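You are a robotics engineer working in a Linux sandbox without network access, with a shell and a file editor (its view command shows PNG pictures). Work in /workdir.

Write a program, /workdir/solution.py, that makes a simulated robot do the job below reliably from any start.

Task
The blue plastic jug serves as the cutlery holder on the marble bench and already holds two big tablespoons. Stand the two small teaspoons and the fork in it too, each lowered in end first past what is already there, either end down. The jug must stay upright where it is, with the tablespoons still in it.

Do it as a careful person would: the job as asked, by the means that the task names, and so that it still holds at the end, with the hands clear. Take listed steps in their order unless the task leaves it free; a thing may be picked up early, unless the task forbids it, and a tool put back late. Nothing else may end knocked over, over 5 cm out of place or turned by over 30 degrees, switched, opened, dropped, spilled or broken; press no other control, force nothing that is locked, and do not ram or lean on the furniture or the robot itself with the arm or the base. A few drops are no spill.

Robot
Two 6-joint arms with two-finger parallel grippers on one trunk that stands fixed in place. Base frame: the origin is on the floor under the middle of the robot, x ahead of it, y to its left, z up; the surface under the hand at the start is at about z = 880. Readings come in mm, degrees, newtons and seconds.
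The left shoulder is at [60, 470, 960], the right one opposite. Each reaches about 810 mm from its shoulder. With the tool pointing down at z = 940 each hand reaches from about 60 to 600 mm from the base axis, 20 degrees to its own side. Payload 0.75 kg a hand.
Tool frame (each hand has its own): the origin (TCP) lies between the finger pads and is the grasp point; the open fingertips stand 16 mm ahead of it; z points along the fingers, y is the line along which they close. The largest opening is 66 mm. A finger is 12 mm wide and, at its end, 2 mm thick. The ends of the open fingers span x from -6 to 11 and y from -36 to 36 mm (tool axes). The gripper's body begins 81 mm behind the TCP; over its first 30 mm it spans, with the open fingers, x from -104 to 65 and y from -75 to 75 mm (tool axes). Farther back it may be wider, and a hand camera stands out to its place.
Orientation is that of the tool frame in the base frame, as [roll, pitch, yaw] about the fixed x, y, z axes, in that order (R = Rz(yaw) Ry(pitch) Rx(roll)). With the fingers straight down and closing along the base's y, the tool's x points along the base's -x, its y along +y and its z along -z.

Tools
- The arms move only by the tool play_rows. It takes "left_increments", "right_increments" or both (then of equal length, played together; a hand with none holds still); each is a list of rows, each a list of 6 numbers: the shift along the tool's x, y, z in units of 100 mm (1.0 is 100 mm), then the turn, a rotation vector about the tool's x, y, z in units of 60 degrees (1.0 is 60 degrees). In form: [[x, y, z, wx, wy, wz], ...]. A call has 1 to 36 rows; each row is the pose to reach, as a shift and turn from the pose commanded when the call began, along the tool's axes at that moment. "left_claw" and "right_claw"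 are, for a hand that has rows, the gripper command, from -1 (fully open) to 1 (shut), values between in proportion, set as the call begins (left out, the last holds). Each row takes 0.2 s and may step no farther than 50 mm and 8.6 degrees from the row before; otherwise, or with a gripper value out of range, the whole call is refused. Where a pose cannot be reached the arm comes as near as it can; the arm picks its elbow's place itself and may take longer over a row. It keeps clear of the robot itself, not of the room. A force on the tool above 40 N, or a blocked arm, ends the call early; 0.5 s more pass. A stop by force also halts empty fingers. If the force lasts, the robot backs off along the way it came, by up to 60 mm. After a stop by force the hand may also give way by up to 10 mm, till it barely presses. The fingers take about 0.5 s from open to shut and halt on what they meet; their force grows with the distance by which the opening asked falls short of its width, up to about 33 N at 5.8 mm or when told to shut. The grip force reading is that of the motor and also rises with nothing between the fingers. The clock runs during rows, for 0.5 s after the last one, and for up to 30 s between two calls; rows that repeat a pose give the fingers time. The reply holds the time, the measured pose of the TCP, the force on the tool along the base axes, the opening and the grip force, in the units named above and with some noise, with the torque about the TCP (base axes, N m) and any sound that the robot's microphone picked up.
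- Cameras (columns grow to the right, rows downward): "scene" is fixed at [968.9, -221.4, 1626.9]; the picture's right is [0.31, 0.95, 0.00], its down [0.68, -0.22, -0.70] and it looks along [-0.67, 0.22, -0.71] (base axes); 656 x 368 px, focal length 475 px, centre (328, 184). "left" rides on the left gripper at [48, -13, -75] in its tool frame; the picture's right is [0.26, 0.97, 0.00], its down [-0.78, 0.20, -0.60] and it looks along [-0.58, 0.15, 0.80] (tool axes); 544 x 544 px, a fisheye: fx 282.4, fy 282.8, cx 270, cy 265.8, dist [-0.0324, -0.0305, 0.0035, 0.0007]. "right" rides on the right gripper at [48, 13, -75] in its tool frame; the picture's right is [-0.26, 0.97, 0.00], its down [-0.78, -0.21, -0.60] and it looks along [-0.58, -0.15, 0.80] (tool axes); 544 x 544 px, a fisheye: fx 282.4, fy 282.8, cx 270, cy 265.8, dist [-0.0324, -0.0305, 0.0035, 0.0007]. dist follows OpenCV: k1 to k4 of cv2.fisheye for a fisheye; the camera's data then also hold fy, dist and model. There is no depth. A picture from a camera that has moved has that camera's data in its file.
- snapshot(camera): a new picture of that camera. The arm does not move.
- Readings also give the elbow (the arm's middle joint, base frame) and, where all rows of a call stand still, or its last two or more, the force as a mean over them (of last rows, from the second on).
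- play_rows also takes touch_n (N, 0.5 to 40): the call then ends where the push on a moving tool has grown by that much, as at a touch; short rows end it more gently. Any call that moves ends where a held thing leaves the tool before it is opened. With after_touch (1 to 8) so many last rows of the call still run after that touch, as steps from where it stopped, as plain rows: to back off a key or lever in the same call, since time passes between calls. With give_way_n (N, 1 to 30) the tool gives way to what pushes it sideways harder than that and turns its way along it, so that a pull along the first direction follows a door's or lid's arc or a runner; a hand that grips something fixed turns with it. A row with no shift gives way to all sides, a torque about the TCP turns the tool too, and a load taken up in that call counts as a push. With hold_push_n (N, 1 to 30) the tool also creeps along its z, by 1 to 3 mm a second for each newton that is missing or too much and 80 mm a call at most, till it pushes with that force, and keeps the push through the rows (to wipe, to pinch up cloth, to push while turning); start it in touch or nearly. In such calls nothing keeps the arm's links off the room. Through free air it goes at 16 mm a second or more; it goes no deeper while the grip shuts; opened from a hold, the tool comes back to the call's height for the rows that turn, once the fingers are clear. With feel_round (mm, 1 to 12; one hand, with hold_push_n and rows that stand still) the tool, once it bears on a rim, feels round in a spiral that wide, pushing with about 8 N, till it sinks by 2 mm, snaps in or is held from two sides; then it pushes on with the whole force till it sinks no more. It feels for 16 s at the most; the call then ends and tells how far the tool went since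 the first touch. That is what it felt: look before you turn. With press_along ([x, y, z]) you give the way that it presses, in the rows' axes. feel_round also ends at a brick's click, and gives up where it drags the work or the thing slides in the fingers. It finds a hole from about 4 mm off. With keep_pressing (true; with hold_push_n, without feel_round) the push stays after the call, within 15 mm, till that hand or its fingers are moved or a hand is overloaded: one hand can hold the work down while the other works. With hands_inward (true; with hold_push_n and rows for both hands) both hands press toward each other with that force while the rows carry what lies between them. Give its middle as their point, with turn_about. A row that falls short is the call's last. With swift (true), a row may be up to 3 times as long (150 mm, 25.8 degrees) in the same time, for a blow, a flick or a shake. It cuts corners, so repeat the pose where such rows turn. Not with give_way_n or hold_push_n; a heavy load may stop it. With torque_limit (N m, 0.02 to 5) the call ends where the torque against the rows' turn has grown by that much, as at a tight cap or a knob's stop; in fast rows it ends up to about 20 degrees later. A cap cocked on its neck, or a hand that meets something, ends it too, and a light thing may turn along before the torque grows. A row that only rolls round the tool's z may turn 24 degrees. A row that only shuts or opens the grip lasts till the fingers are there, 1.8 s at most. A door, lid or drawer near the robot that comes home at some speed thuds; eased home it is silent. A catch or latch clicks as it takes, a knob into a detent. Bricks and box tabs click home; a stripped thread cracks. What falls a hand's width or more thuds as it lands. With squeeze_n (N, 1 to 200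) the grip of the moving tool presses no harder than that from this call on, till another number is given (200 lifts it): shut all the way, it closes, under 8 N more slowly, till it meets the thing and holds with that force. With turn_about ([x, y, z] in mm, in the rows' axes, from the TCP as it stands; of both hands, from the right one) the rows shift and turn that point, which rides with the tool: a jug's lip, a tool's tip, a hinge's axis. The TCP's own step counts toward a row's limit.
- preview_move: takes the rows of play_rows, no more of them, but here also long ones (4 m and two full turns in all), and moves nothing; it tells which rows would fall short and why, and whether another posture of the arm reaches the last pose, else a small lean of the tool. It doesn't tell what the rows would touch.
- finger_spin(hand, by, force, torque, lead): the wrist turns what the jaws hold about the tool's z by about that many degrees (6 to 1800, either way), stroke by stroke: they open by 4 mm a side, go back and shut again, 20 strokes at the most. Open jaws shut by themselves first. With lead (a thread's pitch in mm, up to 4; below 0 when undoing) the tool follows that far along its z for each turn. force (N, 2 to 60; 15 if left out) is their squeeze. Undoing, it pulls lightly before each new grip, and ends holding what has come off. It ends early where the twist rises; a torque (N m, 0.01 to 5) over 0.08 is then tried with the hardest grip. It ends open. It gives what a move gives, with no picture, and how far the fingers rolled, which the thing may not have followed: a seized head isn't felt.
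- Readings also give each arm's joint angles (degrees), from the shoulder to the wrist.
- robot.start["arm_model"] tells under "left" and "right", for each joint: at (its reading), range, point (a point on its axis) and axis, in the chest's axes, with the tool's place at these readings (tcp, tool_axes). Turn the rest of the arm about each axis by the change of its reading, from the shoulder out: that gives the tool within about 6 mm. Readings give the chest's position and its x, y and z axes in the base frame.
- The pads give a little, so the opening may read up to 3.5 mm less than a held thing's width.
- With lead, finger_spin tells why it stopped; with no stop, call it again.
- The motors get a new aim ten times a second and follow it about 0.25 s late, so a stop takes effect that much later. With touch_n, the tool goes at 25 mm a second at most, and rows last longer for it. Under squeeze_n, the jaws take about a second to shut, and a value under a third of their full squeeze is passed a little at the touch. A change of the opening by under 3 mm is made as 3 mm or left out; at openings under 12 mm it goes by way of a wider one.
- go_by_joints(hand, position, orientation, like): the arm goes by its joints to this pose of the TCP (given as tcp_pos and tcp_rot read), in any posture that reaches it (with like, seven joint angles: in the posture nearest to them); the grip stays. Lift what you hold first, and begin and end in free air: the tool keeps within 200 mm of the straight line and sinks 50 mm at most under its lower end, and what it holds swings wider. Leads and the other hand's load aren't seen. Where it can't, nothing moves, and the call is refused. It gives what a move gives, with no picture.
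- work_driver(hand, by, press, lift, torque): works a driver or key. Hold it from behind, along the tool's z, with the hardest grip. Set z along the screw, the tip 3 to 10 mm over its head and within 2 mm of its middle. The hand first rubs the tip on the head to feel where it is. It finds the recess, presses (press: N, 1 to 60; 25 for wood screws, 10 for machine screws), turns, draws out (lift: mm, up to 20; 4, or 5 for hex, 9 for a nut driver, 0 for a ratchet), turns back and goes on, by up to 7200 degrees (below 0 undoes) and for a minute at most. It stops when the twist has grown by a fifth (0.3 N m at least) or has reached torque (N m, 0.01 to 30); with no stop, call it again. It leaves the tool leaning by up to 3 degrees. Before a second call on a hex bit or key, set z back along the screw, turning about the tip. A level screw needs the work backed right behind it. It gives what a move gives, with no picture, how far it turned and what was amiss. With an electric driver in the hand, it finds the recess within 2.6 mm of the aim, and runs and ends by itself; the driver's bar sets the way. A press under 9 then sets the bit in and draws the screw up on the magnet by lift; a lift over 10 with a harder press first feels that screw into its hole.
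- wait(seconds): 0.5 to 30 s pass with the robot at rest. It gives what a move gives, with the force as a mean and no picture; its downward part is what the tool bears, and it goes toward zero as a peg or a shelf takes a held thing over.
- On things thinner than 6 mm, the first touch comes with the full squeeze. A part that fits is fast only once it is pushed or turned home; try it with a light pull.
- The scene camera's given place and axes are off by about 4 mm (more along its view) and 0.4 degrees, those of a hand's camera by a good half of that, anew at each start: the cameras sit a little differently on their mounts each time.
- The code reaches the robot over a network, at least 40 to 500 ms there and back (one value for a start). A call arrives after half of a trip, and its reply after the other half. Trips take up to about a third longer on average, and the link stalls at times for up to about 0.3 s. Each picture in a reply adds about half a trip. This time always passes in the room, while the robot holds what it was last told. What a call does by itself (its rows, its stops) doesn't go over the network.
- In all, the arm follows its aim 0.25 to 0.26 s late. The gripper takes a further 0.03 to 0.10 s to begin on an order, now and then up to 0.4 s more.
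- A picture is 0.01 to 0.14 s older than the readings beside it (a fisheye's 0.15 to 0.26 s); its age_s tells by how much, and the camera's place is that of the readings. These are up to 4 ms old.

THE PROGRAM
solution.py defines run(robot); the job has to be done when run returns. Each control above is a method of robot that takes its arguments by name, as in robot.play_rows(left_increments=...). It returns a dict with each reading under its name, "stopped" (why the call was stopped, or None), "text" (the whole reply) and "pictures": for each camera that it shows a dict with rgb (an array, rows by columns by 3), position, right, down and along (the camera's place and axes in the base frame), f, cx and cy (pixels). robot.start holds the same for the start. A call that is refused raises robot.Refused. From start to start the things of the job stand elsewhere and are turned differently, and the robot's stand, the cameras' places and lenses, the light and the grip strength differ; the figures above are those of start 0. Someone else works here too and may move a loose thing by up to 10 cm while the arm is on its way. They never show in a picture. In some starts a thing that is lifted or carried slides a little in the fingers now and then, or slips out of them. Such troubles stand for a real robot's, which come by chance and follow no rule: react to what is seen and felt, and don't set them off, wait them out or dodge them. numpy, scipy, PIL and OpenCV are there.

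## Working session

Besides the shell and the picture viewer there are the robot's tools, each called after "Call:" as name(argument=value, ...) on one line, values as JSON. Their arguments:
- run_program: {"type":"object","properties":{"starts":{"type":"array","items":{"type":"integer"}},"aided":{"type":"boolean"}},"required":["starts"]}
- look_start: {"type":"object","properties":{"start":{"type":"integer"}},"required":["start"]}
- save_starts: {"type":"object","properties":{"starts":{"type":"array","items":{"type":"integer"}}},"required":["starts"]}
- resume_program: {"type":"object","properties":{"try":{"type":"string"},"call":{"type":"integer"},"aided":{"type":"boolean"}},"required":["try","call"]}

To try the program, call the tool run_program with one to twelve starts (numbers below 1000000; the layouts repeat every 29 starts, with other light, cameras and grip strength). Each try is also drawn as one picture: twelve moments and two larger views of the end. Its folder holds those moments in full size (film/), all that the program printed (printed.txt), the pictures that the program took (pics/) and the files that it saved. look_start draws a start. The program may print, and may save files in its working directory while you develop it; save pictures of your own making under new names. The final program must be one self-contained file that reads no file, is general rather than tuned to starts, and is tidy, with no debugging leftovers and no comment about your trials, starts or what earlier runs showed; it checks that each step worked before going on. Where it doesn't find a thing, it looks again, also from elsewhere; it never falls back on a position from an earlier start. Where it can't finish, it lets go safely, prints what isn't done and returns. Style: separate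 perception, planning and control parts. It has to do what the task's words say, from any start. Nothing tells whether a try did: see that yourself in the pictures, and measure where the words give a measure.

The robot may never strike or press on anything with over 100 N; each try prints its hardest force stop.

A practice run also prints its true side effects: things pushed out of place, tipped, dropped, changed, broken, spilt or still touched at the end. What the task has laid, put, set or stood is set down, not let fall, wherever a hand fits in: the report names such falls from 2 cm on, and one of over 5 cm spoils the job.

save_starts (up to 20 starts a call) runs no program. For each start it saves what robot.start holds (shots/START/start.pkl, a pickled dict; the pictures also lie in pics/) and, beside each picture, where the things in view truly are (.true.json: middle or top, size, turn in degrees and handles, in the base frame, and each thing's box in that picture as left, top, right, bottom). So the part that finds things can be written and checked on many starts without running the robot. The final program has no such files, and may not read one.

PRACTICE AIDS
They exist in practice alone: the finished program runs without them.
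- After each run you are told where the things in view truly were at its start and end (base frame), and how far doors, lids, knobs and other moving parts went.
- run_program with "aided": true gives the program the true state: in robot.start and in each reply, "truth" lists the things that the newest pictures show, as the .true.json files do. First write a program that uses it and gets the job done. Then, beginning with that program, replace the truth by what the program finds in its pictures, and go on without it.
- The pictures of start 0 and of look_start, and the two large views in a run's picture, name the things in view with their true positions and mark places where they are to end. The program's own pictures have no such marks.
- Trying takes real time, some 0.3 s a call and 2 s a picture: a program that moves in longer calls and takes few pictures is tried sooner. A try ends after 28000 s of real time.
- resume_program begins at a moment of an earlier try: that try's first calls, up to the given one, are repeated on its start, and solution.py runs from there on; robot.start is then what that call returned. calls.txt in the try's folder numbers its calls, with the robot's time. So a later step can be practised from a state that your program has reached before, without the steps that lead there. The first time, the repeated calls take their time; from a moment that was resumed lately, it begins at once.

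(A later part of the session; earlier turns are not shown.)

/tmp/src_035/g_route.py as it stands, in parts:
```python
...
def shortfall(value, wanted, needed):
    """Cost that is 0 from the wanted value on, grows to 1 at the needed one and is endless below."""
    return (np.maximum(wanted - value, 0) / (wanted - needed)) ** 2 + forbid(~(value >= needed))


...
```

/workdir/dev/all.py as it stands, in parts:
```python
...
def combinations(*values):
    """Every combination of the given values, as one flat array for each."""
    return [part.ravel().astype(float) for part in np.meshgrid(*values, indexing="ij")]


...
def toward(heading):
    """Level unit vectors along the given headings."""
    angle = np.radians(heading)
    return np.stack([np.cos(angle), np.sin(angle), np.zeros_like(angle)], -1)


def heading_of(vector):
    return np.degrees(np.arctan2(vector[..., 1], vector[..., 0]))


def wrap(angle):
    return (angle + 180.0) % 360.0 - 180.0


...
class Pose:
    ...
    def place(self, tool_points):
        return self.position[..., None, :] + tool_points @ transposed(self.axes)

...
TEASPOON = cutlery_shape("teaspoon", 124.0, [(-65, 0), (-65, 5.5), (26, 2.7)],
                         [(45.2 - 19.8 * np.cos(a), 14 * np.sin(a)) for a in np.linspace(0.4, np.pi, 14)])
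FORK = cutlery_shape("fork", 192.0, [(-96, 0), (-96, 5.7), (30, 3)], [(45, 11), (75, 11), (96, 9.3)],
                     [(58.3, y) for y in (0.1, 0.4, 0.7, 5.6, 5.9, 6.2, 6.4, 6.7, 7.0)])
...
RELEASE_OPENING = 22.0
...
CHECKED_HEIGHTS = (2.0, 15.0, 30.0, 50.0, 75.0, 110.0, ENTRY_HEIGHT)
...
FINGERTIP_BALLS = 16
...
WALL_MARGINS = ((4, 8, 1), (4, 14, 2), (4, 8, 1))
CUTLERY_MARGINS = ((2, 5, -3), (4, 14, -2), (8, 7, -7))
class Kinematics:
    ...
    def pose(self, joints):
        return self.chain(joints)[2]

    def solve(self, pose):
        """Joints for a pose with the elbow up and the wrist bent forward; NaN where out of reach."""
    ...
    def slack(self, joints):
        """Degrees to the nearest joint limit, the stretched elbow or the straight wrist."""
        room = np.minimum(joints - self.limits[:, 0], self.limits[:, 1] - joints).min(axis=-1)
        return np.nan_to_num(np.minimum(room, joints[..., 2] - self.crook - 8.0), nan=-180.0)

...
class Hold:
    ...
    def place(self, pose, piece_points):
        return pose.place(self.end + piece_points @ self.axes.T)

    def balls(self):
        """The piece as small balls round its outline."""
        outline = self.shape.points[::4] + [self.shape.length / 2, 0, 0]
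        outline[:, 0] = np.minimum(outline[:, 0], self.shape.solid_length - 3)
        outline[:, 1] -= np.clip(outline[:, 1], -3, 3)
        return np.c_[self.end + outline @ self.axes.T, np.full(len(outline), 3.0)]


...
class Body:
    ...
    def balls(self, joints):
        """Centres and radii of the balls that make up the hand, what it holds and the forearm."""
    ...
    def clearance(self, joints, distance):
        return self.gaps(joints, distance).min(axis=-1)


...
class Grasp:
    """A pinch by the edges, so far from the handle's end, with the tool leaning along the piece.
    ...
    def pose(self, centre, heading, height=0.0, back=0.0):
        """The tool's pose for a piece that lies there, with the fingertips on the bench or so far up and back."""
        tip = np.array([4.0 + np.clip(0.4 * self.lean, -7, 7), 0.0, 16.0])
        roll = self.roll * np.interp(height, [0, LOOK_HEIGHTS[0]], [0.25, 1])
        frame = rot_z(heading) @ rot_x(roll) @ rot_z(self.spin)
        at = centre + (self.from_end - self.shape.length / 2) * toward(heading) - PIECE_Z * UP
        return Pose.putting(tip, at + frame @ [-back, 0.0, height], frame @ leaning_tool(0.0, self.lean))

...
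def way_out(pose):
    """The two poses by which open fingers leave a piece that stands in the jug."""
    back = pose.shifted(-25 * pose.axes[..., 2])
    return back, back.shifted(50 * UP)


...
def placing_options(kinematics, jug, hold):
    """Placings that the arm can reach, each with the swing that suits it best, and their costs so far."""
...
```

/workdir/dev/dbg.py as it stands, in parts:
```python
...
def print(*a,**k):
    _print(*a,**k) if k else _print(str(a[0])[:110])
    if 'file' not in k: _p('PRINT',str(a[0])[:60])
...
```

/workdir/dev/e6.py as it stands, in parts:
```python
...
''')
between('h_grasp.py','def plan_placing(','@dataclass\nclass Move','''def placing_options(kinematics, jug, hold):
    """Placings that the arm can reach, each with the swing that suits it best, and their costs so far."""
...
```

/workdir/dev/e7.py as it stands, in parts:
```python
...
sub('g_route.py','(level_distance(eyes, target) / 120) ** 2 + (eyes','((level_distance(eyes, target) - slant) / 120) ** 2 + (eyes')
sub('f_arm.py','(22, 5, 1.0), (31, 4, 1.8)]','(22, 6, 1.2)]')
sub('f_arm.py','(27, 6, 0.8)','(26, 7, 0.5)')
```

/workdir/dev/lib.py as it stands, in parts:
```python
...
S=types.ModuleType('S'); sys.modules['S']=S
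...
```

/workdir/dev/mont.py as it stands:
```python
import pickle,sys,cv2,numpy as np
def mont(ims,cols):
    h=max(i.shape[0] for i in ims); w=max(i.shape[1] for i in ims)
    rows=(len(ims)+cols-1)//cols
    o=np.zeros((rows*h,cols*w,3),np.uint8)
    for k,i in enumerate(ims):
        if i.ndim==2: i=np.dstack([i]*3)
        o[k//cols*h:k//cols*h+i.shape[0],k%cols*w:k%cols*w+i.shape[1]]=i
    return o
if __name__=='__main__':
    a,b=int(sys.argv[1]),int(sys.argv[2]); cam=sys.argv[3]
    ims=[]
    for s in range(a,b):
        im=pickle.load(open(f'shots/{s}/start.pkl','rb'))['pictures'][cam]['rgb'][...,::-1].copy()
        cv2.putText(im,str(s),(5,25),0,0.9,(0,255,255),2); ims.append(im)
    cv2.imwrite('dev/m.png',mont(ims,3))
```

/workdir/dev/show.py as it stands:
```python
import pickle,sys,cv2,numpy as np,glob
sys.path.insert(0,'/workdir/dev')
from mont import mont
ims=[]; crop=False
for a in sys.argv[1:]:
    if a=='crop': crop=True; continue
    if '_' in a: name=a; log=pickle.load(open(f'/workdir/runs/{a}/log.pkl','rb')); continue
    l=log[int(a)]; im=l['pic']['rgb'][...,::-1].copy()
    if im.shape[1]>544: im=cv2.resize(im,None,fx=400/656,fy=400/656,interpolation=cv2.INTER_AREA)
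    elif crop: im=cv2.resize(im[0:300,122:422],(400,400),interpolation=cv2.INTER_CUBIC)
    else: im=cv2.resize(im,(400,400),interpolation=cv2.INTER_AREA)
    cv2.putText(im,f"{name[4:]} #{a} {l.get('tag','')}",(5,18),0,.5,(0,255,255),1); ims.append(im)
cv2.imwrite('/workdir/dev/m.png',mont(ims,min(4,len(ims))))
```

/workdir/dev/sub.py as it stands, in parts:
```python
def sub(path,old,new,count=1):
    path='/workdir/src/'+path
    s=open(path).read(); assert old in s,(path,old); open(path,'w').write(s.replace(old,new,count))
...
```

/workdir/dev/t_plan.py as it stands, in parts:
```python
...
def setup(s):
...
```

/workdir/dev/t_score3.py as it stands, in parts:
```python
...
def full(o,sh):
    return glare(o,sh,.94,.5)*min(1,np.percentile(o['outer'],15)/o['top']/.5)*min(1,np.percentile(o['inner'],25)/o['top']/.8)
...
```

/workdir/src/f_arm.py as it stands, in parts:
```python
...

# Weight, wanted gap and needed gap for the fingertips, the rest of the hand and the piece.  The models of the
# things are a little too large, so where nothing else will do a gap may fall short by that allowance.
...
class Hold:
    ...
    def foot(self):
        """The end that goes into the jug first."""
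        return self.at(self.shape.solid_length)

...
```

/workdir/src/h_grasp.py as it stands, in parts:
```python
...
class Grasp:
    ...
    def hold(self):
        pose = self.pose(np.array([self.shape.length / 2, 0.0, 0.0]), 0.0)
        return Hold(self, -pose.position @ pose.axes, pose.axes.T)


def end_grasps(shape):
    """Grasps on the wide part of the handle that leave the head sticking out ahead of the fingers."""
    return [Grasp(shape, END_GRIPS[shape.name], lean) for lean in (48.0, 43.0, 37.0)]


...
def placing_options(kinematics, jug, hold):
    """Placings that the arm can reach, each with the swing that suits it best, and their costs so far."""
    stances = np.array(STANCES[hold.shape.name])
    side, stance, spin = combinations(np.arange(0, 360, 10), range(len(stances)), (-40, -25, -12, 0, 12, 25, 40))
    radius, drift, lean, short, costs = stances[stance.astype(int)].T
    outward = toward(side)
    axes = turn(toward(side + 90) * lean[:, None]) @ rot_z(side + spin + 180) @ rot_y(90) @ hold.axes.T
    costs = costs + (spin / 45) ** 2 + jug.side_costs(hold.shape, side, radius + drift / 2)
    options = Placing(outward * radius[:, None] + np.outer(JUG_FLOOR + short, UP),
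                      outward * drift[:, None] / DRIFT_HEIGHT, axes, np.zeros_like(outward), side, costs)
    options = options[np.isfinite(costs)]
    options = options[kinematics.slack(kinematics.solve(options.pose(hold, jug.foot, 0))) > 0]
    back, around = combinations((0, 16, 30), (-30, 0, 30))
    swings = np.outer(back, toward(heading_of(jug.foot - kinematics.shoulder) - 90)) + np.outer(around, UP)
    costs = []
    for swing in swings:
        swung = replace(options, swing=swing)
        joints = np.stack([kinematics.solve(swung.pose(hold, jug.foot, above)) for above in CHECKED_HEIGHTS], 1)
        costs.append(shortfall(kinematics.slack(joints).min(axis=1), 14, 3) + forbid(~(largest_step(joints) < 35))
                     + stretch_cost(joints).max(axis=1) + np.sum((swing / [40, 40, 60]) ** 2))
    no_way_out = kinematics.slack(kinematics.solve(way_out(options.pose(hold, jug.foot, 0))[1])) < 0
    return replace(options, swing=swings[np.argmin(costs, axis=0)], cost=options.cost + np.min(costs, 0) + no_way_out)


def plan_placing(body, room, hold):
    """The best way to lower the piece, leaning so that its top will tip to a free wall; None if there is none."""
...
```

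View /workdir/dev/m.png

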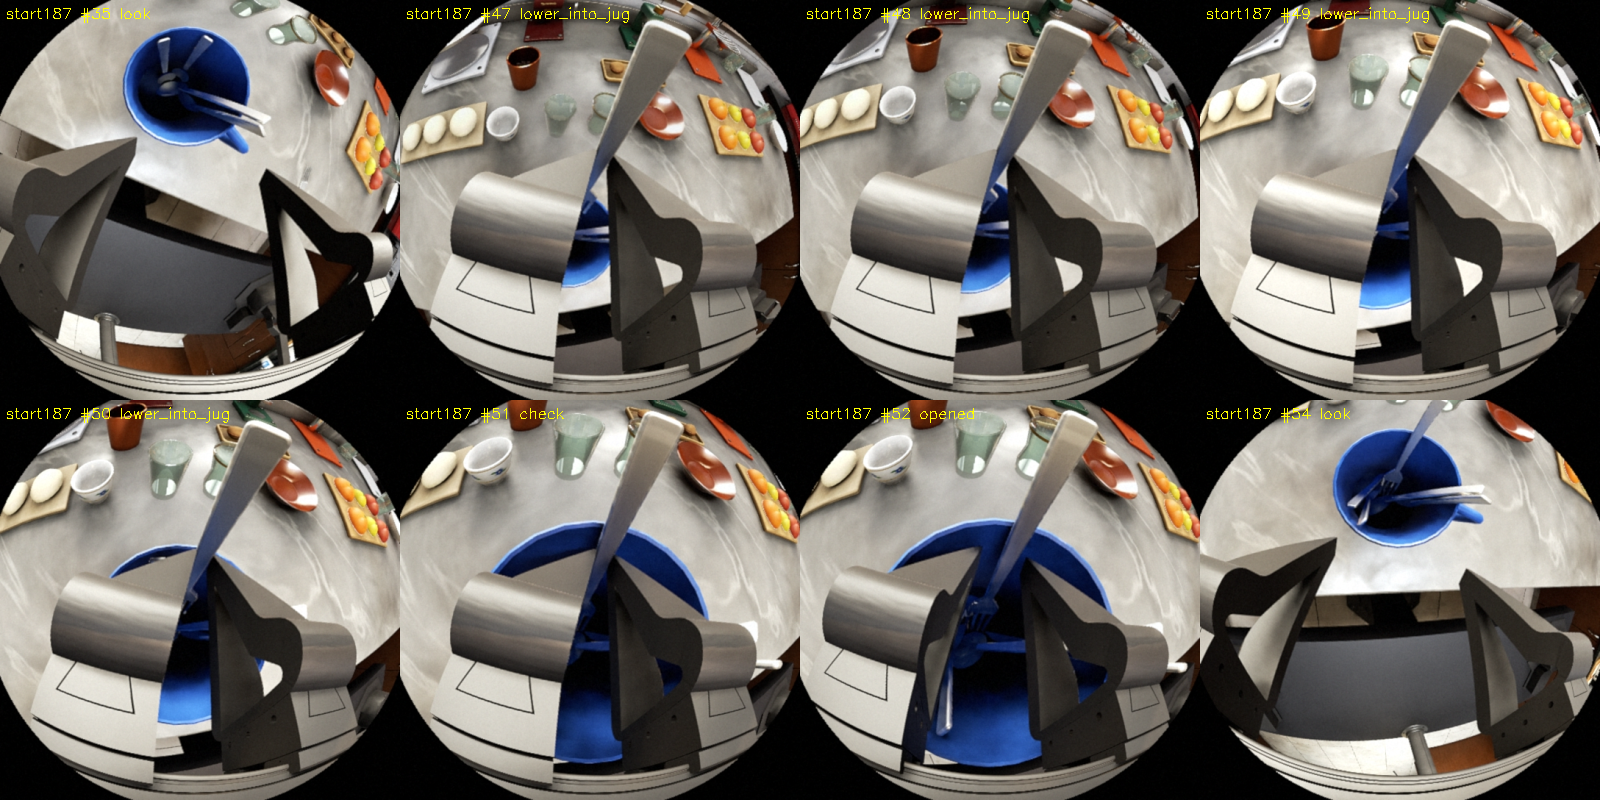

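```bash
cd /workdir; cat > /tmp/e.py <<'EOF'
import sys; sys.path.insert(0,'/workdir/dev')
from sub import sub
sub('h_grasp.py','''    side, stance, spin = combinations(np.arange(0, 360, 10), range(len(stances)), (-40, -25, -12, 0, 12, 25, 40))
''','''    side, stance, spin = combinations(np.arange(0, 360, 10), range(len(stances)), SPINS[hold.shape.name])
''')
sub('f_arm.py','''# Weight, wanted gap''','''# How far a piece's flat side may be turned from facing the wall that it leans toward.
SPINS = {"teaspoon": (-40, -25, -12, 0, 12, 25, 40), "fork": (-100, -80, -60, -40, -20, 0, 20, 40, 60, 80, 100)}

# Weight, wanted gap''')
EOF
python3 /tmp/e.py; cat dev/lib.py | head -30
cat > dev/t_sides2.py <<'EOF'
from t_plan import *
import S
def side_table(room,B,shape):
    res={}
    orig=S.full_costs
    for hand,body in B.items():
        for g in end_grasps(shape):
            rec={}
            def fc(costs,check):
                total=np.full(len(costs),np.inf); idx=np.flatnonzero(np.isfinite(costs))
                for k in range(0,len(idx),200): total[idx[k:k+200]]=costs[idx[k:k+200]]+check(idx[k:k+200])
                rec['t']=total; return total
            S.full_costs=fc; po=S.placing_options
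            def po2(*a): rec['o']=po(*a); return rec['o']
            S.placing_options=po2; h=g.hold()
            plan_placing(body,room,h); S.full_costs=orig; S.placing_options=po
            o=rec['o']
            if not len(o.side): continue
            spin=wrap(heading_of((o.axes@h.axes)[:,:,1])-o.side-270)
            for s in np.unique(o.side):
                i=np.flatnonzero(o.side==s); i=i[rec['t'][i].argmin()]; c=rec['t'][i]
                if c<res.get(s,(np.inf,))[0]: res[s]=(c,hand[0],spin[i],np.hypot(*o.foot[i,:2]))
    return res
if __name__=='__main__':
  shape={'t':TEASPOON,'f':FORK}[sys.argv[1]]
  for s in map(int,sys.argv[2:]):
    room,B,y=setup(s); print('L',s,'jug',room.jug.foot[:2].round(),'stems',wrap(y-4),wrap(y+30))
    t=side_table(room,B,shape); print('  ',' '.join(f'{wrap(k):.0f}:{v[1]}{v[0]:.0f}({v[2]:.0f})' for k,v in sorted(t.items(),key=lambda kv:wrap(kv[0])) if v[0]<25))
EOF
cd dev; python3 t_sides2.py f 0 1 11 13 23
```

```text
import glob,pickle,json,sys,time,os
os.environ['OMP_NUM_THREADS']='1'
src=''.join(open(f).read() for f in sorted(glob.glob('/workdir/src/[a-y]_*.py')))
import types
S=types.ModuleType('S'); sys.modules['S']=S
exec(compile(src,'/workdir/dev/all.py','exec'),S.__dict__); open('/workdir/dev/all.py','w').write(src)
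from S import *
from mont import mont
np.set_printoptions(suppress=True,precision=1,linewidth=220)
cv2.setNumThreads(1)
def start(s):
    st=pickle.load(open(f'/workdir/shots/{s}/start.pkl','rb')); T={}
    for c in('scene','left','right'):
        for x in json.load(open(f'/workdir/shots/{s}/pics/000_{c}.true.json'))['things']: T[x['name']+str(x.get('centre'))]=x
    return st,list(T.values())
def pose_of(r,h): return Pose(np.array(r[h+'_tcp_pos'],float),Rotation.from_euler('xyz',r[h+'_tcp_rot'],degrees=True).as_matrix())
def start_view(st,c): return View(st['pictures'][c]) if c=='scene' else View(st['pictures'][c],pose_of(st,c),66)
L 0 jug [530. 102.] stems -92.0 -58.0
   -170:l19(60) -160:l18(60) -150:l16(40) -140:l15(40) -130:l18(40) -30:l24(0) -20:l11(0) -10:l8(0) 0:l5(0) 10:l4(0) 20:l5(-20) 30:l4(-20) 40:l4(-20) 50:l8(-40) 60:l7(-40) 70:l8(-40) 80:l14(-60) 90:l14(-60) 100:l21(-60)
L 1 jug [509.  76.] stems -141.0 -107.0
   -70:l13(0) -60:l9(0) -50:l7(0) -40:l6(-20) -30:l2(0) -20:l3(0) -10:l4(0) 0:l3(-20) 10:l3(-20) 20:l3(-20) 30:l3(-20) 40:l5(-40) 50:l5(-40) 60:l5(-40) 70:l10(-40) 80:l13(-60) 90:l16(-60)
L 11 jug [456.  85.] stems -122.0 -88.0
   -180:l18(40) -170:l15(40) -160:l18(40) -60:l24(0) -50:l12(0) -40:l9(0) -30:l5(0) -20:l3(0) -10:l2(0) 0:l2(0) 10:l2(0) 20:l3(-20) 30:l3(-20) 40:l2(-20) 50:l2(-20) 60:l5(-40) 70:l5(-40) 80:l5(-40) 90:l9(-40) 100:l14(-60) 110:l19(-60) 160:l22(60) 170:l18(60)
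L 13 jug [439.  94.] stems -109.0 -75.0
   -180:l11(40) -170:l11(40) -160:l12(20) -150:l12(20) -140:l22(20) -40:l14(0) -30:l8(0) -20:l6(0) -10:l3(0) 0:l2(0) 10:l2(0) 20:l2(0) 30:l3(0) 40:l3(-20) 50:l2(-20) 60:l2(-20) 70:l5(-40) 80:l4(-40) 90:l6(-40) 100:l10(-40) 110:l14(-60) 120:l22(-60) 150:l25(60) 160:l18(60) 170:l15(40)
L 23 jug [445.  14.] stems 113.0 147.0
   -140:l22(60) -120:l10(40) -110:l7(40) -100:l6(20) -90:l4(20) -80:l4(20) -70:l4(0) -60:l4(-20) -50:l4(20) -40:l4(-20) -30:l5(0) -20:l4(-20) -10:l4(-20) 0:r4(20) 10:r4(20) 20:r4(20) 30:r3(0) 40:r3(0) 50:r8(20) 60:r7(0) 70:r9(0) 80:r18(0)
```

```bash
cd /workdir/dev; cat t_brk.py; sed -n 1,50p ../src/g_route.py
```

```text
from t_state import *
def breakdown(body,room,hold,top=40):
    jug=room.jug; o=placing_options(body.kinematics,jug,hold); o=o[np.isfinite(o.cost)]
    empty,piece=replace(body,opening=RELEASE_OPENING,hold=None),hold.balls()
    poses=[o.pose(hold,jug.foot,a) for a in CHECKED_HEIGHTS[:-1]]
    J=np.stack([body.kinematics.solve(p) for p in (*poses,way_out(poses[0])[0])],1); hand,radii=empty.balls(J)
    load=np.stack([p.place(piece[:,:3]) for p in poses],1); G=[];C=[];who=[]
    for dist,M in((jug.wall_distance,WALL_MARGINS),(jug.cutlery_distance,CUTLERY_MARGINS)):
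        g=(dist(hand)-radii).min(axis=1); who.append(g[:,FINGERTIP_BALLS:].argmin(1)+FINGERTIP_BALLS)
        for part,(w,a,b) in zip((g[:,:FINGERTIP_BALLS],g[:,FINGERTIP_BALLS:],dist(load).min(axis=1)-piece[:,3]),M):
            G.append(part.min(1)); C.append(w*(np.maximum(a-G[-1],0)/(a-b))**2+5*(G[-1]<b))
    G=np.array(G).T; tot=o.cost+np.sum(C,0); balls=gripper_balls(np.sign(body.camera[1]),22)
    for s in np.unique(o.side):
        k=np.flatnonzero(o.side==s); k=k[tot[k].argmin()]
        az=heading_of(o.axes[k][:,2])
        if tot[k]<top: print(f' s{s:.0f} tot{tot[k]:.1f} pre{o.cost[k]:.1f} r{np.hypot(*o.foot[k][:2]):.0f}+{45*np.linalg.norm(o.slope[k]):.0f} az{wrap(az-s):.0f} wall',G[k,:3].round().astype(int),'cut',G[k,3:].round().astype(int),'ball',balls[min(who[1][k],len(balls)-1)].round().astype(int),'E',J[k,:,2].min().round())
if __name__=='__main__':
    room,B=rebuild('038_start197',2,(120,144),(117,120)); room.note_jug(np.array([452,5,880.]))
    for g in end_grasps(TEASPOON)[:2]+[Grasp(TEASPOON,19.,54.)]: print(g.lean); breakdown(B['left'],room,g.hold())


def joint_path(kinematics, corners, step):
    """Joint vectors along straight legs in joint space, `step` mm or a few degrees apart."""
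    path = []
    for start, goal in zip(corners, corners[1:]):
        trace = kinematics.pose(np.linspace(start, goal, 33))
        shift = np.linalg.norm(np.diff(trace.position, axis=0), axis=1).max()
        swing = np.linalg.norm(turn_vector(trace.axes[1:] @ transposed(trace.axes[:-1])), axis=1).max()
        count = 32 * max(shift / step, swing / 5.0, np.abs(goal - start).max() / 32 / 7.0)
        path.extend(np.linspace(start, goal, int(count) + 2)[1:] if count > 0.01 else [])
    return np.array(path or [corners[-1]])


def within_row_limits(kinematics, path):
    """The path from its second posture on, with steps that are too long for one row divided up."""
    poses = kinematics.pose(path)
    shift = np.linalg.norm(np.diff(poses.position, axis=0), axis=1)
    swing = np.linalg.norm(turn_vector(poses.axes[1:] @ transposed(poses.axes[:-1])), axis=1)
    parts = np.maximum(shift / 42.0, swing / 7.5).astype(int) + 1
    return np.concatenate([np.linspace(a, b, count + 1)[1:] for a, b, count in zip(path, path[1:], parts)])


def carrying_cost(body, room, joints):
    """What it costs to hold a piece high, or where it could bounce off the bench if it slipped."""
    if body.hold is None:
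        return 0.0
    load = body.kinematics.pose(joints).place(body.hold.at([body.hold.shape.length / 2]))[..., 0, :]
    height = load[..., 2] - BENCH_Z
    return np.nan_to_num(height / 250 + (np.maximum(45 + 0.3 * height - room.to_front_edge(load), 0) / 40) ** 2)


def plan_route(body, room, start, goal):
    """Corners of a clear way between two postures that keeps a load over the bench, or None."""
    kinematics = body.kinematics

    def raised(joints):
        pose = kinematics.pose(joints)
        options = np.r_[kinematics.solve(pose.shifted(np.outer([50, 110, 180], UP))),
                        joints - np.outer([12, 26], [0, 1, 0, 0, 0, 0])]
        return [joints, *options[kinematics.slack(options) > 1]]

    def leg(a, b):
        joints = np.linspace(a, b, int(np.abs(b - a).max() / 3) + 3)
        pose = kinematics.pose(joints)
        gap = body.clearance(joints, room.distance)
        trouble = (np.maximum(45 - gap, 0) / 8) ** 2 + stretch_cost(joints) + carrying_cost(body, room, joints)
        length = np.linalg.norm(np.diff(pose.position, axis=0), axis=1).sum() + np.abs(b - a).max()
        return np.array([length * (1 + trouble.mean()), gap.min()])
```

```bash
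cd /workdir/dev; sed -n 50,116p ../src/g_route.py | grep -n -A8 "def stretch_cost\|def shortfall\|def full_costs"; cat > t_brk2.py <<'EOF'
from t_plan import *
def breakdown(body,room,hold,top=30,sides=None):
    jug=room.jug; o=placing_options(body.kinematics,jug,hold); o=o[np.isfinite(o.cost)]
    empty,piece=replace(body,opening=RELEASE_OPENING,hold=None),hold.balls()
    poses=[o.pose(hold,jug.foot,a) for a in CHECKED_HEIGHTS]
    JJ=np.stack([body.kinematics.solve(p) for p in poses],1); poses=poses[:-1]
    J=np.stack([body.kinematics.solve(p) for p in (*poses,way_out(poses[0])[0])],1); hand,radii=empty.balls(J)
    load=np.stack([p.place(piece[:,:3]) for p in poses],1); G=[];C=[]
    for dist,M in((jug.wall_distance,WALL_MARGINS),(jug.cutlery_distance,CUTLERY_MARGINS)):
        g=(dist(hand)-radii).min(axis=1)
        for part,(w,a,b) in zip((g[:,:FINGERTIP_BALLS],g[:,FINGERTIP_BALLS:],dist(load).min(axis=1)-piece[:,3]),M):
            G.append(part.min(1)); C.append(w*shortfall(np.maximum(G[-1],b),a,b)+80*shortfall(G[-1],b,b-6))
    cl=4*shortfall(empty.clearance(J[:,0],room.clutter_distance),20,-20)
    G=np.array(G).T; tot=o.cost+np.sum(C,0)+cl
    spin=wrap(heading_of((o.axes@hold.axes)[:,:,1])-o.side-270)
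    for s in np.unique(o.side):
        if sides and s not in sides: continue
        k=np.flatnonzero(o.side==s); k=k[tot[k].argmin()]
        if tot[k]<top: print(f' s{s:.0f} tot{tot[k]:.1f} pre{o.cost[k]:.1f} clut{cl[k]:.1f} r{np.hypot(*o.foot[k][:2]):.0f}+{45*np.linalg.norm(o.slope[k]):.0f} spin{spin[k]:.0f} wall',G[k,:3].round().astype(int),'cut',G[k,3:].round().astype(int),'E',JJ[k,:,2].min().round(),'slack',body.kinematics.slack(JJ[k]).min().round(),'swing',np.linalg.norm(o.swing[k]).round())
if __name__=='__main__':
    room,B,y=setup(13)
    for fe in (68,50):
      for lean in (48.,37.):
        g=Grasp(FORK,fe,lean); print(fe,g.lean); breakdown(B['left'],room,g.hold(),sides=range(60,240,20))
EOF
python3 t_brk2.py
```

```text
12:def full_costs(costs, check):
13-    """Costs with the part that `check` works out, for the options that may turn out best; the rest are endless."""
14-    order = np.argsort(costs)
15-    order = order[np.isfinite(costs[order])]
16-    total = np.full(len(costs), np.inf)
17-    for first in range(0, len(order), 100):
18-        batch = order[first:first + 100]
19-        if costs[batch[0]] > total.min():
20-            break
--
40:def shortfall(value, wanted, needed):
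41-    """Cost that is 0 from the wanted value on, grows to 1 at the needed one and is endless below."""
42-    return (np.maximum(wanted - value, 0) / (wanted - needed)) ** 2 + forbid(~(value >= needed))
43-
44-
45:def stretch_cost(joints):
46-    """What it costs to straighten the elbow; there the joints' friction reads as a large force."""
47-    return np.maximum((STRETCHED_ELBOW - np.nan_to_num(joints[..., 2])) / 14, 0) ** 3
48-
49-
50-def plan_look(body, room, start, target, eyes, eye_costs, aim_angles, travel_cost=1 / 150):
51-    """Cost and joints of the best posture to view a target from one of the given camera places.
52-
53-    The aim angle is how far from the tool's z, toward the fingers, the target is to show.  With a
68 48.0
 s60 tot2.3 pre0.9 clut0.0 r22+0 spin-20 wall [ 6 17 12] cut [44 14  2] E 46.0 slack 27.0 swing 16.0
 s80 tot4.5 pre2.2 clut0.0 r22+0 spin-40 wall [ 7  8 13] cut [43 13  1] E 53.0 slack 30.0 swing 16.0
 s100 tot10.1 pre4.6 clut0.0 r17+0 spin-40 wall [ 4  6 12] cut [44 13  0] E 37.0 slack 15.0 swing 16.0
 s120 tot22.2 pre9.6 clut0.0 r22+0 spin-60 wall [ 1  1 11] cut [34  2  0] E 32.0 slack 10.0 swing 16.0
 s160 tot17.8 pre3.4 clut0.0 r22+0 spin60 wall [ 1  1 11] cut [42 53 -5] E 47.0 slack 21.0 swing 16.0
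 s180 tot10.6 pre3.7 clut0.0 r22+0 spin40 wall [ 7  8 13] cut [31 40 -5] E 42.0 slack 20.0 swing 16.0
 s200 tot13.5 pre6.5 clut0.0 r26+0 spin20 wall [ 4 16 10] cut [21 25 -5] E 35.0 slack 16.0 swing 16.0
 s220 tot21.9 pre15.0 clut0.0 r26+0 spin20 wall [ 4 16 10] cut [ 9 22 -5] E 54.0 slack 35.0 swing 16.0
68 37.0
 s60 tot6.1 pre0.6 clut0.0 r22+0 spin-20 wall [ 6  8 12] cut [39  0  2] E 51.0 slack 29.0 swing 16.0
 s80 tot11.0 pre2.2 clut0.0 r22+0 spin-40 wall [ 7  1 13] cut [37  1  1] E 57.0 slack 30.0 swing 16.0
 s100 tot24.5 pre6.3 clut0.0 r17+0 spin-40 wall [ 4  0 12] cut [37 -2  0] E 33.0 slack 11.0 swing 16.0
 s180 tot14.4 pre3.4 clut0.0 r22+0 spin40 wall [ 7  1 13] cut [31 42 -5] E 43.0 slack 18.0 swing 16.0
 s200 tot12.4 pre4.3 clut0.0 r26+0 spin20 wall [ 4  8 10] cut [20 28 -5] E 38.0 slack 17.0 swing 16.0
 s220 tot23.0 pre15.0 clut0.0 r26+0 spin20 wall [ 4  8 10] cut [ 9 26 -5] E 61.0 slack 38.0 swing 16.0
50 48.0
 s60 tot1.9 pre1.5 clut0.0 r26+0 spin-40 wall [ 9 21  8] cut [59 35  4] E 65.0 slack 46.0 swing 16.0
 s80 tot1.6 pre1.5 clut0.0 r26+0 spin-40 wall [ 9 21  8] cut [55 27  5] E 52.0 slack 29.0 swing 16.0
 s100 tot2.9 pre2.4 clut0.0 r26+0 spin-60 wall [ 6 19  7] cut [55 31  5] E 58.0 slack 31.0 swing 16.0
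 s120 tot6.4 pre3.8 clut0.0 r26+0 spin-80 wall [ 5 20  6] cut [54 34  1] E 61.0 slack 31.0 swing 16.0
 s140 tot7.8 pre3.9 clut0.0 r26+0 spin80 wall [ 5 20  6] cut [63 73 -1] E 49.0 slack 20.0 swing 16.0
 s160 tot6.5 pre2.7 clut0.0 r26+0 spin60 wall [ 6 19  7] cut [52 59 -2] E 48.0 slack 21.0 swing 16.0
 s180 tot7.0 pre2.6 clut0.0 r26+0 spin40 wall [ 9 21  8] cut [40 44 -3] E 41.0 slack 19.0 swing 16.0
 s200 tot8.7 pre2.9 clut0.0 r26+0 spin40 wall [ 9 21  8] cut [28 37 -5] E 59.0 slack 37.0 swing 16.0
 s220 tot20.9 pre15.1 clut0.0 r26+0 spin20 wall [13 27 10] cut [13 24 -5] E 50.0 slack 30.0 swing 16.0
50 37.0
 s60 tot1.3 pre1.1 clut0.0 r26+0 spin-20 wall [11 22 10] cut [47 11  5] E 48.0 slack 26.0 swing 16.0
 s80 tot1.6 pre1.5 clut0.0 r26+0 spin-40 wall [ 7 15  8] cut [49 16  5] E 56.0 slack 29.0 swing 16.0
 s100 tot3.8 pre2.4 clut0.0 r26+0 spin-60 wall [ 5 12  7] cut [51 23  5] E 61.0 slack 30.0 swing 16.0
 s120 tot7.6 pre3.8 clut0.0 r26+0 spin-80 wall [ 3 14  6] cut [51 31  1] E 64.0 slack 30.0 swing 16.0
 s140 tot9.0 pre3.9 clut0.0 r26+0 spin80 wall [ 3 14  6] cut [62 75 -1] E 50.0 slack 18.0 swing 16.0
 s160 tot7.3 pre2.6 clut0.0 r26+0 spin60 wall [ 5 12  7] cut [51 61 -2] E 49.0 slack 19.0 swing 16.0
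 s180 tot6.6 pre2.1 clut0.0 r26+0 spin40 wall [ 7 15  8] cut [39 45 -3] E 44.0 slack 18.0 swing 16.0
 s200 tot8.8 pre2.9 clut0.0 r26+0 spin40 wall [ 7 15  8] cut [28 40 -5] E 65.0 slack 39.0 swing 16.0
 s220 tot20.8 pre15.0 clut0.0 r26+0 spin20 wall [11 22 10] cut [13 28 -5] E 57.0 slack 36.0 swing 16.0
```

```bash
cd /workdir; grep -ho "plan_move [a-z]* c[0-9.]* from[0-9]*" runs/*/trace.txt | awk '{print $4}' | sort | uniq -c; ls runs/009_start7 runs/005_start1; grep -n "END_GRIPS\|from_end" dev/*.py | grep -v "^dev/all" | cut -c1-170 | head -30; python3 dev/t_lean.py 021 022 032 033 037 038 042 | grep " f r" | awk '{for(i=1;i<=NF;i++) if($i ~ /^p-?[0-9]+$/) print $i}' | sort | uniq -c | tr '\n' ' '
```

```text
     46 from100
     42 from118
      9 from16
    216 from19
      2 from36
     24 from49
     25 from65
     12 from67
    150 from68
     20 from73
      7 from96
runs/005_start1:
calls.txt
film
film.png
log.pkl
pics
printed.txt
solution.py

runs/009_start7:
calls.txt
film
film.png
pics
printed.txt
solution.py
dev/dbg.py:37:_wrap(None,'plan_move',lambda r,*a,**k:r and f'{r.hand} c{r.cost:.1f} from{r.grasp.from_end:.0f} lean{r.grasp.lean} spin{r.grasp.spin} roll{r.grasp.roll} '+
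dev/dbg.py:44:    _J.robot.snapshot(camera=arm.hand); _L[-1]['tag']=tag; _L[-1]['grasp']=(h.shape.name,h.grasp.from_end,h.grasp.lean,h.grasp.spin,h.grasp.roll)
dev/e1.py:30:        tail = self.shape.length - self.from_end if self.spin else self.from_end
dev/e5.py:104:        pinch, swing = self.at(self.grasp.from_end), rot_y(pitch) @ rot_x(yaw)
dev/t_piv.py:6:    p=h.at(h.grasp.from_end); R=rot_y(d)@rot_x(y)
dev/t_plan3.py:2:if os.environ.get('G'): S.END_GRIPS.update(eval(os.environ['G']))
dev/t_plan4.py:2:if os.environ.get('G'): S.END_GRIPS.update(eval(os.environ['G']))
      2 p-1       1 p-2      28 p0       1 p1       1 p10       2 p2       2 p4       2 p5 
```

```bash
cd /workdir; for r in 004_start1 008_start0 010_start0 015_start0 016_start0 017_start0 018_start0 019_start11 020_start11 021_start21; do echo $r $(grep -h "^END_GRIPS\|def end_grasps" -A2 runs/$r/solution.py | grep -v '"""' | tr '\n' ' ' | cut -c1-260); done; grep -h -B1 -A9 "plan_move .* from\(36\|49\|65\)" runs/01[0-7]*/trace.txt | grep "plan_move\|held" | cut -c1-150 | head -40
```

```text
004_start1
008_start0
010_start0
015_start0 END_GRIPS = {"teaspoon": [(19.0, 0.0)], "fork": [(68.0, 0.0), (118.0, 180.0)]} LOOK_HEIGHT = 125.0 ENTRY_HEIGHT = 150.0 -- def end_grasps(shape): return [Grasp(shape, from_end, lean, spin)
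016_start0 END_GRIPS = {"teaspoon": [(19.0, 0.0)], "fork": [(68.0, 0.0), (118.0, 180.0)]} LOOK_HEIGHTS = (100.0, 45.0) CAMERA_FROM_TIP = np.array([44.0, 0.0, -91.0]) -- def end_grasps(shape): return [Grasp(shape, from_end, lean, spin)
017_start0 END_GRIPS = {"teaspoon": [(19.0, 0.0)], "fork": [(68.0, 0.0), (118.0, 180.0)]} LOOK_HEIGHTS = (100.0, 45.0) CAMERA_FROM_TIP = np.array([44.0, 0.0, -91.0]) -- def end_grasps(shape): return [Grasp(shape, from_end, lean, spin)
018_start0 END_GRIPS = {"teaspoon": [(19.0, 0.0)], "fork": [(68.0, 0.0), (118.0, 180.0)]} LOOK_HEIGHTS = (100.0, 45.0) CAMERA_FROM_TIP = np.array([44.0, 0.0, -91.0]) -- def end_grasps(shape): return [Grasp(shape, from_end, lean, spin)
019_start11 END_GRIPS = {"teaspoon": [(19.0, 0.0)], "fork": [(68.0, 0.0), (118.0, 180.0)]} LOOK_HEIGHTS = (100.0, 45.0) CAMERA_FROM_TIP = np.array([44.0, 0.0, -91.0]) -- def end_grasps(shape): return [Grasp(shape, from_end, lean, spin)
020_start11 END_GRIPS = {"teaspoon": [(19.0, 0.0)], "fork": [(68.0, 0.0), (118.0, 180.0)]} LOOK_HEIGHTS = (100.0, 45.0) CAMERA_FROM_TIP = np.array([44.0, 0.0, -91.0]) -- def end_grasps(shape): return [Grasp(shape, from_end, lean, spin)
021_start21 END_GRIPS = {"teaspoon": [(19.0, 0.0)], "fork": [(68.0, 0.0), (118.0, 180.0)]} LOOK_HEIGHTS = (100.0, 45.0) CAMERA_FROM_TIP = np.array([44.0, 0.0, -91.0]) -- def end_grasps(shape): return [Grasp(shape, from_end, lean, spin)
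[  341] plan_move right c0.6 from36 lean37.0 spin0.0 roll0.0  
[  359]    held check w 9.2 model [ 419.3 -260.2  930.5] tilt-3 true-model [-5.3 -1.8 -8.5] (-167.0, 1, [918.0, 926.0])
[  367]    held check w 9.2 model [ 282.8  127.6 1117. ] tilt79 true-model [ 0.2 -0.6  8. ] (-171.0, 99, [1029.0, 1221.0])
[  377]    held check w 9.2 model [300.8 152.2 973. ] tilt84 true-model [0.2 0.8 7. ] (-171.0, 86, [884.0, 1077.0])
[  173] plan_move right c1.0 from36 lean37.0 spin0.0 roll0.0  
[  193]    held check w 9.2 model [ 357.5 -378.6  926.3] tilt-3 true-model [-9.5 -0.4 -8.3] (176.0, 2, [914.0, 922.0])
```

```bash
cd /workdir; grep -n "" runs/042_start174/trace.txt | sed -n 8,36p | cut -c1-200
```

```text
8:[   37] track_piece #3 0.76 [499.9 238.2 884.6 283.2  -0.3   1.6   0.1] 
9:[   39] track_piece mid #4 0.70 [498.9 237.5 882.3 283.1   0.3   2.3  -0. ] 
10:[   54] touch_down err [ 1.4 -0.9 -1. ] from [ 0.9 -0.5 15.1]
11:[   54]   steps 2.8 2.5 0.4 1.8 2.3 3.2 0.8 2.0 0.1 0.1 0.1 | F 5 6 6 6 7 6 4 4 5 8 10 6
12:[   56] grip left 0.0 -> 9.7 F33.0 at [490.  286.3 896.2] [7.8, 1.2, 5.6] q[   5.   21.  110.   66.   51. -117.] 
13:[   58]    held #5 w 9.7 model [506.8 238.6 935.9] true-model [ 1.2 -0.6  1.1] dyaw1 dtilt-2 [933.0, 942.0] jug []
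14:[   66] fit_rim #6 (array([ 535. ,   95.5, 1008.6]), array([ 2. , -4. , -1.4]), array([-0.9, -0.4,  0. ])) 
15:[   69]    held #7 w 9.1 model [ 549.3  127.9 1101.3] true-model [-0.3  2.1  5.7] dyaw3 dtilt2 [1044.0, 1170.0] jug []
16:[   69] find_pivot #8 4 
17:[   70]   rim #9 [ 535.7  100.4 1001.7] [-1.4 -0.4 -0. ] 13/21
18:[   72]   rim #10 [ 532.3  101.  1003.4] [-1.7  0.7 -0. ] 13/19
19:[   74]   rim #11 [ 526.6  100.6 1001.9] [-1.4  2.9  0. ] 19/30
20:[   76]   rim #12 [ 526.6  100.2 1005.5] [-2.   3.3  0.2] 31/51
21:[   77]    held #13 w 9.1 model [556.1 124.3 959.2] true-model [-2.1 -0.3  5.8] dyaw3 dtilt-1 [902.0, 1027.0] jug [529.0, 99.0]
22:[   89] touch_down err [1.8 0.8 1. ] from [ 4.9  3.2 17.5]
23:[   89]   steps 1.3 0.5 2.8 2.0 2.0 -0.3 3.6 2.5 1.8 0.3 -0.0 -0.0 | F 5 5 5 5 5 5 4 4 4 6 5 4 4
24:[   90]    held #14 w 9.1 model [556.2 122.3 942.3] true-model [-1.2  0.7  5.7] dyaw3 dtilt-2 [885.0, 1011.0] jug [529.0, 99.0]
25:[   92] grip left 22.0 -> 22.2 F0.1 at [547.4 121.2 992.1] [-17.4, 17.9, -6.4] q[  44.   38.   52.  -28.   72. -116.] 
26:[   92] placed [16.1 13.5  4. ] side 40.0 swing [ -9.9 -12.6   0. ] c10.3 drift8
27:[   92] set_sectors stems [264, 270, 276, 282, 288] handle [267.] 
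28:[   92]    tabs opened #15 [('jug', [528, 100, 884]), ('tab', [541, 75, 965]), ('tab', [529, 60, 971])]
29:[   95]    tabs withdrawn #16 [('jug', [528, 100, 884]), ('tab', [541, 75, 965]), ('tab', [529, 60, 971])]
30:[   99] fit_rim #17 (array([ 535.7,  100.4, 1000.3]), array([ 2.7,  0.9, -9.7]), array([ 0.7, -0.5,  0. ])) 
31:[   99] set_sectors stems [261, 267, 282, 288, 294] handle [267.] 
32:[   99]    in jug teaspoon r2 side180 z926 [881.0, 971.0] tilt138
33:[   99]    in jug tablespoon r40 side271 z971 [880.0, 1061.0] tilt90
34:[   99]    in jug tablespoon r28 side297 z965 [880.0, 1050.0] tilt112
35:[   99] new_side 195.0 
36:[   99] placed [16.1 13.5  4. ] side 195.0 swing [ -9.9 -12.6   0. ] c10.3 drift8
```

```bash
cd /workdir; python3 dev/show.py 042_start174 12 13 14 15 16 17 038_start174 15 16; grep -n "tabs\|touch_down err\|steps" runs/038_start174/trace.txt | head -8 | cut -c1-170
```

```text
10:[   52] touch_down err [ 0.6 -0.1 -0.4] from [-0.5  0.1 13.7]
11:[   52]   steps 1.5 2.7 0.5 1.4 3.0 2.5 0.8 1.3 0.1 0.2 0.1 | F 5 5 4 6 7 6 5 6 6 9 12 7
21:[   92] touch_down err [0.6 1.1 4.8] from [ 4.   4.5 26.7]
22:[   92]   steps 1.3 1.2 2.8 1.7 1.4 -0.2 3.3 3.8 3.1 0.4 0.2 3.0 0.1 -0.0 -0.0 -0.2 | F 2 6 6 6 6 5 5 5 4 4 4 5 5 7 7 9 -8
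27:[   96]    tabs opened #14 [('jug', [524, 102, 884]), ('tab', [534, 78, 964]), ('tab', [526, 63, 970])]
28:[   98]    tabs withdrawn #15 [('jug', [524, 102, 884]), ('tab', [534, 78, 964]), ('tab', [526, 63, 970])]
46:[  158] touch_down err [ 0.9 -0.7 -1.8] from [ 0.4 -1.7 14.4]
47:[  158]   steps 2.8 1.8 2.1 1.8 1.6 1.7 1.6 2.7 0.1 -0.0 -0.0 -0.0 | F 6 3 5 5 4 5 4 5 7 9 11 12 10
```

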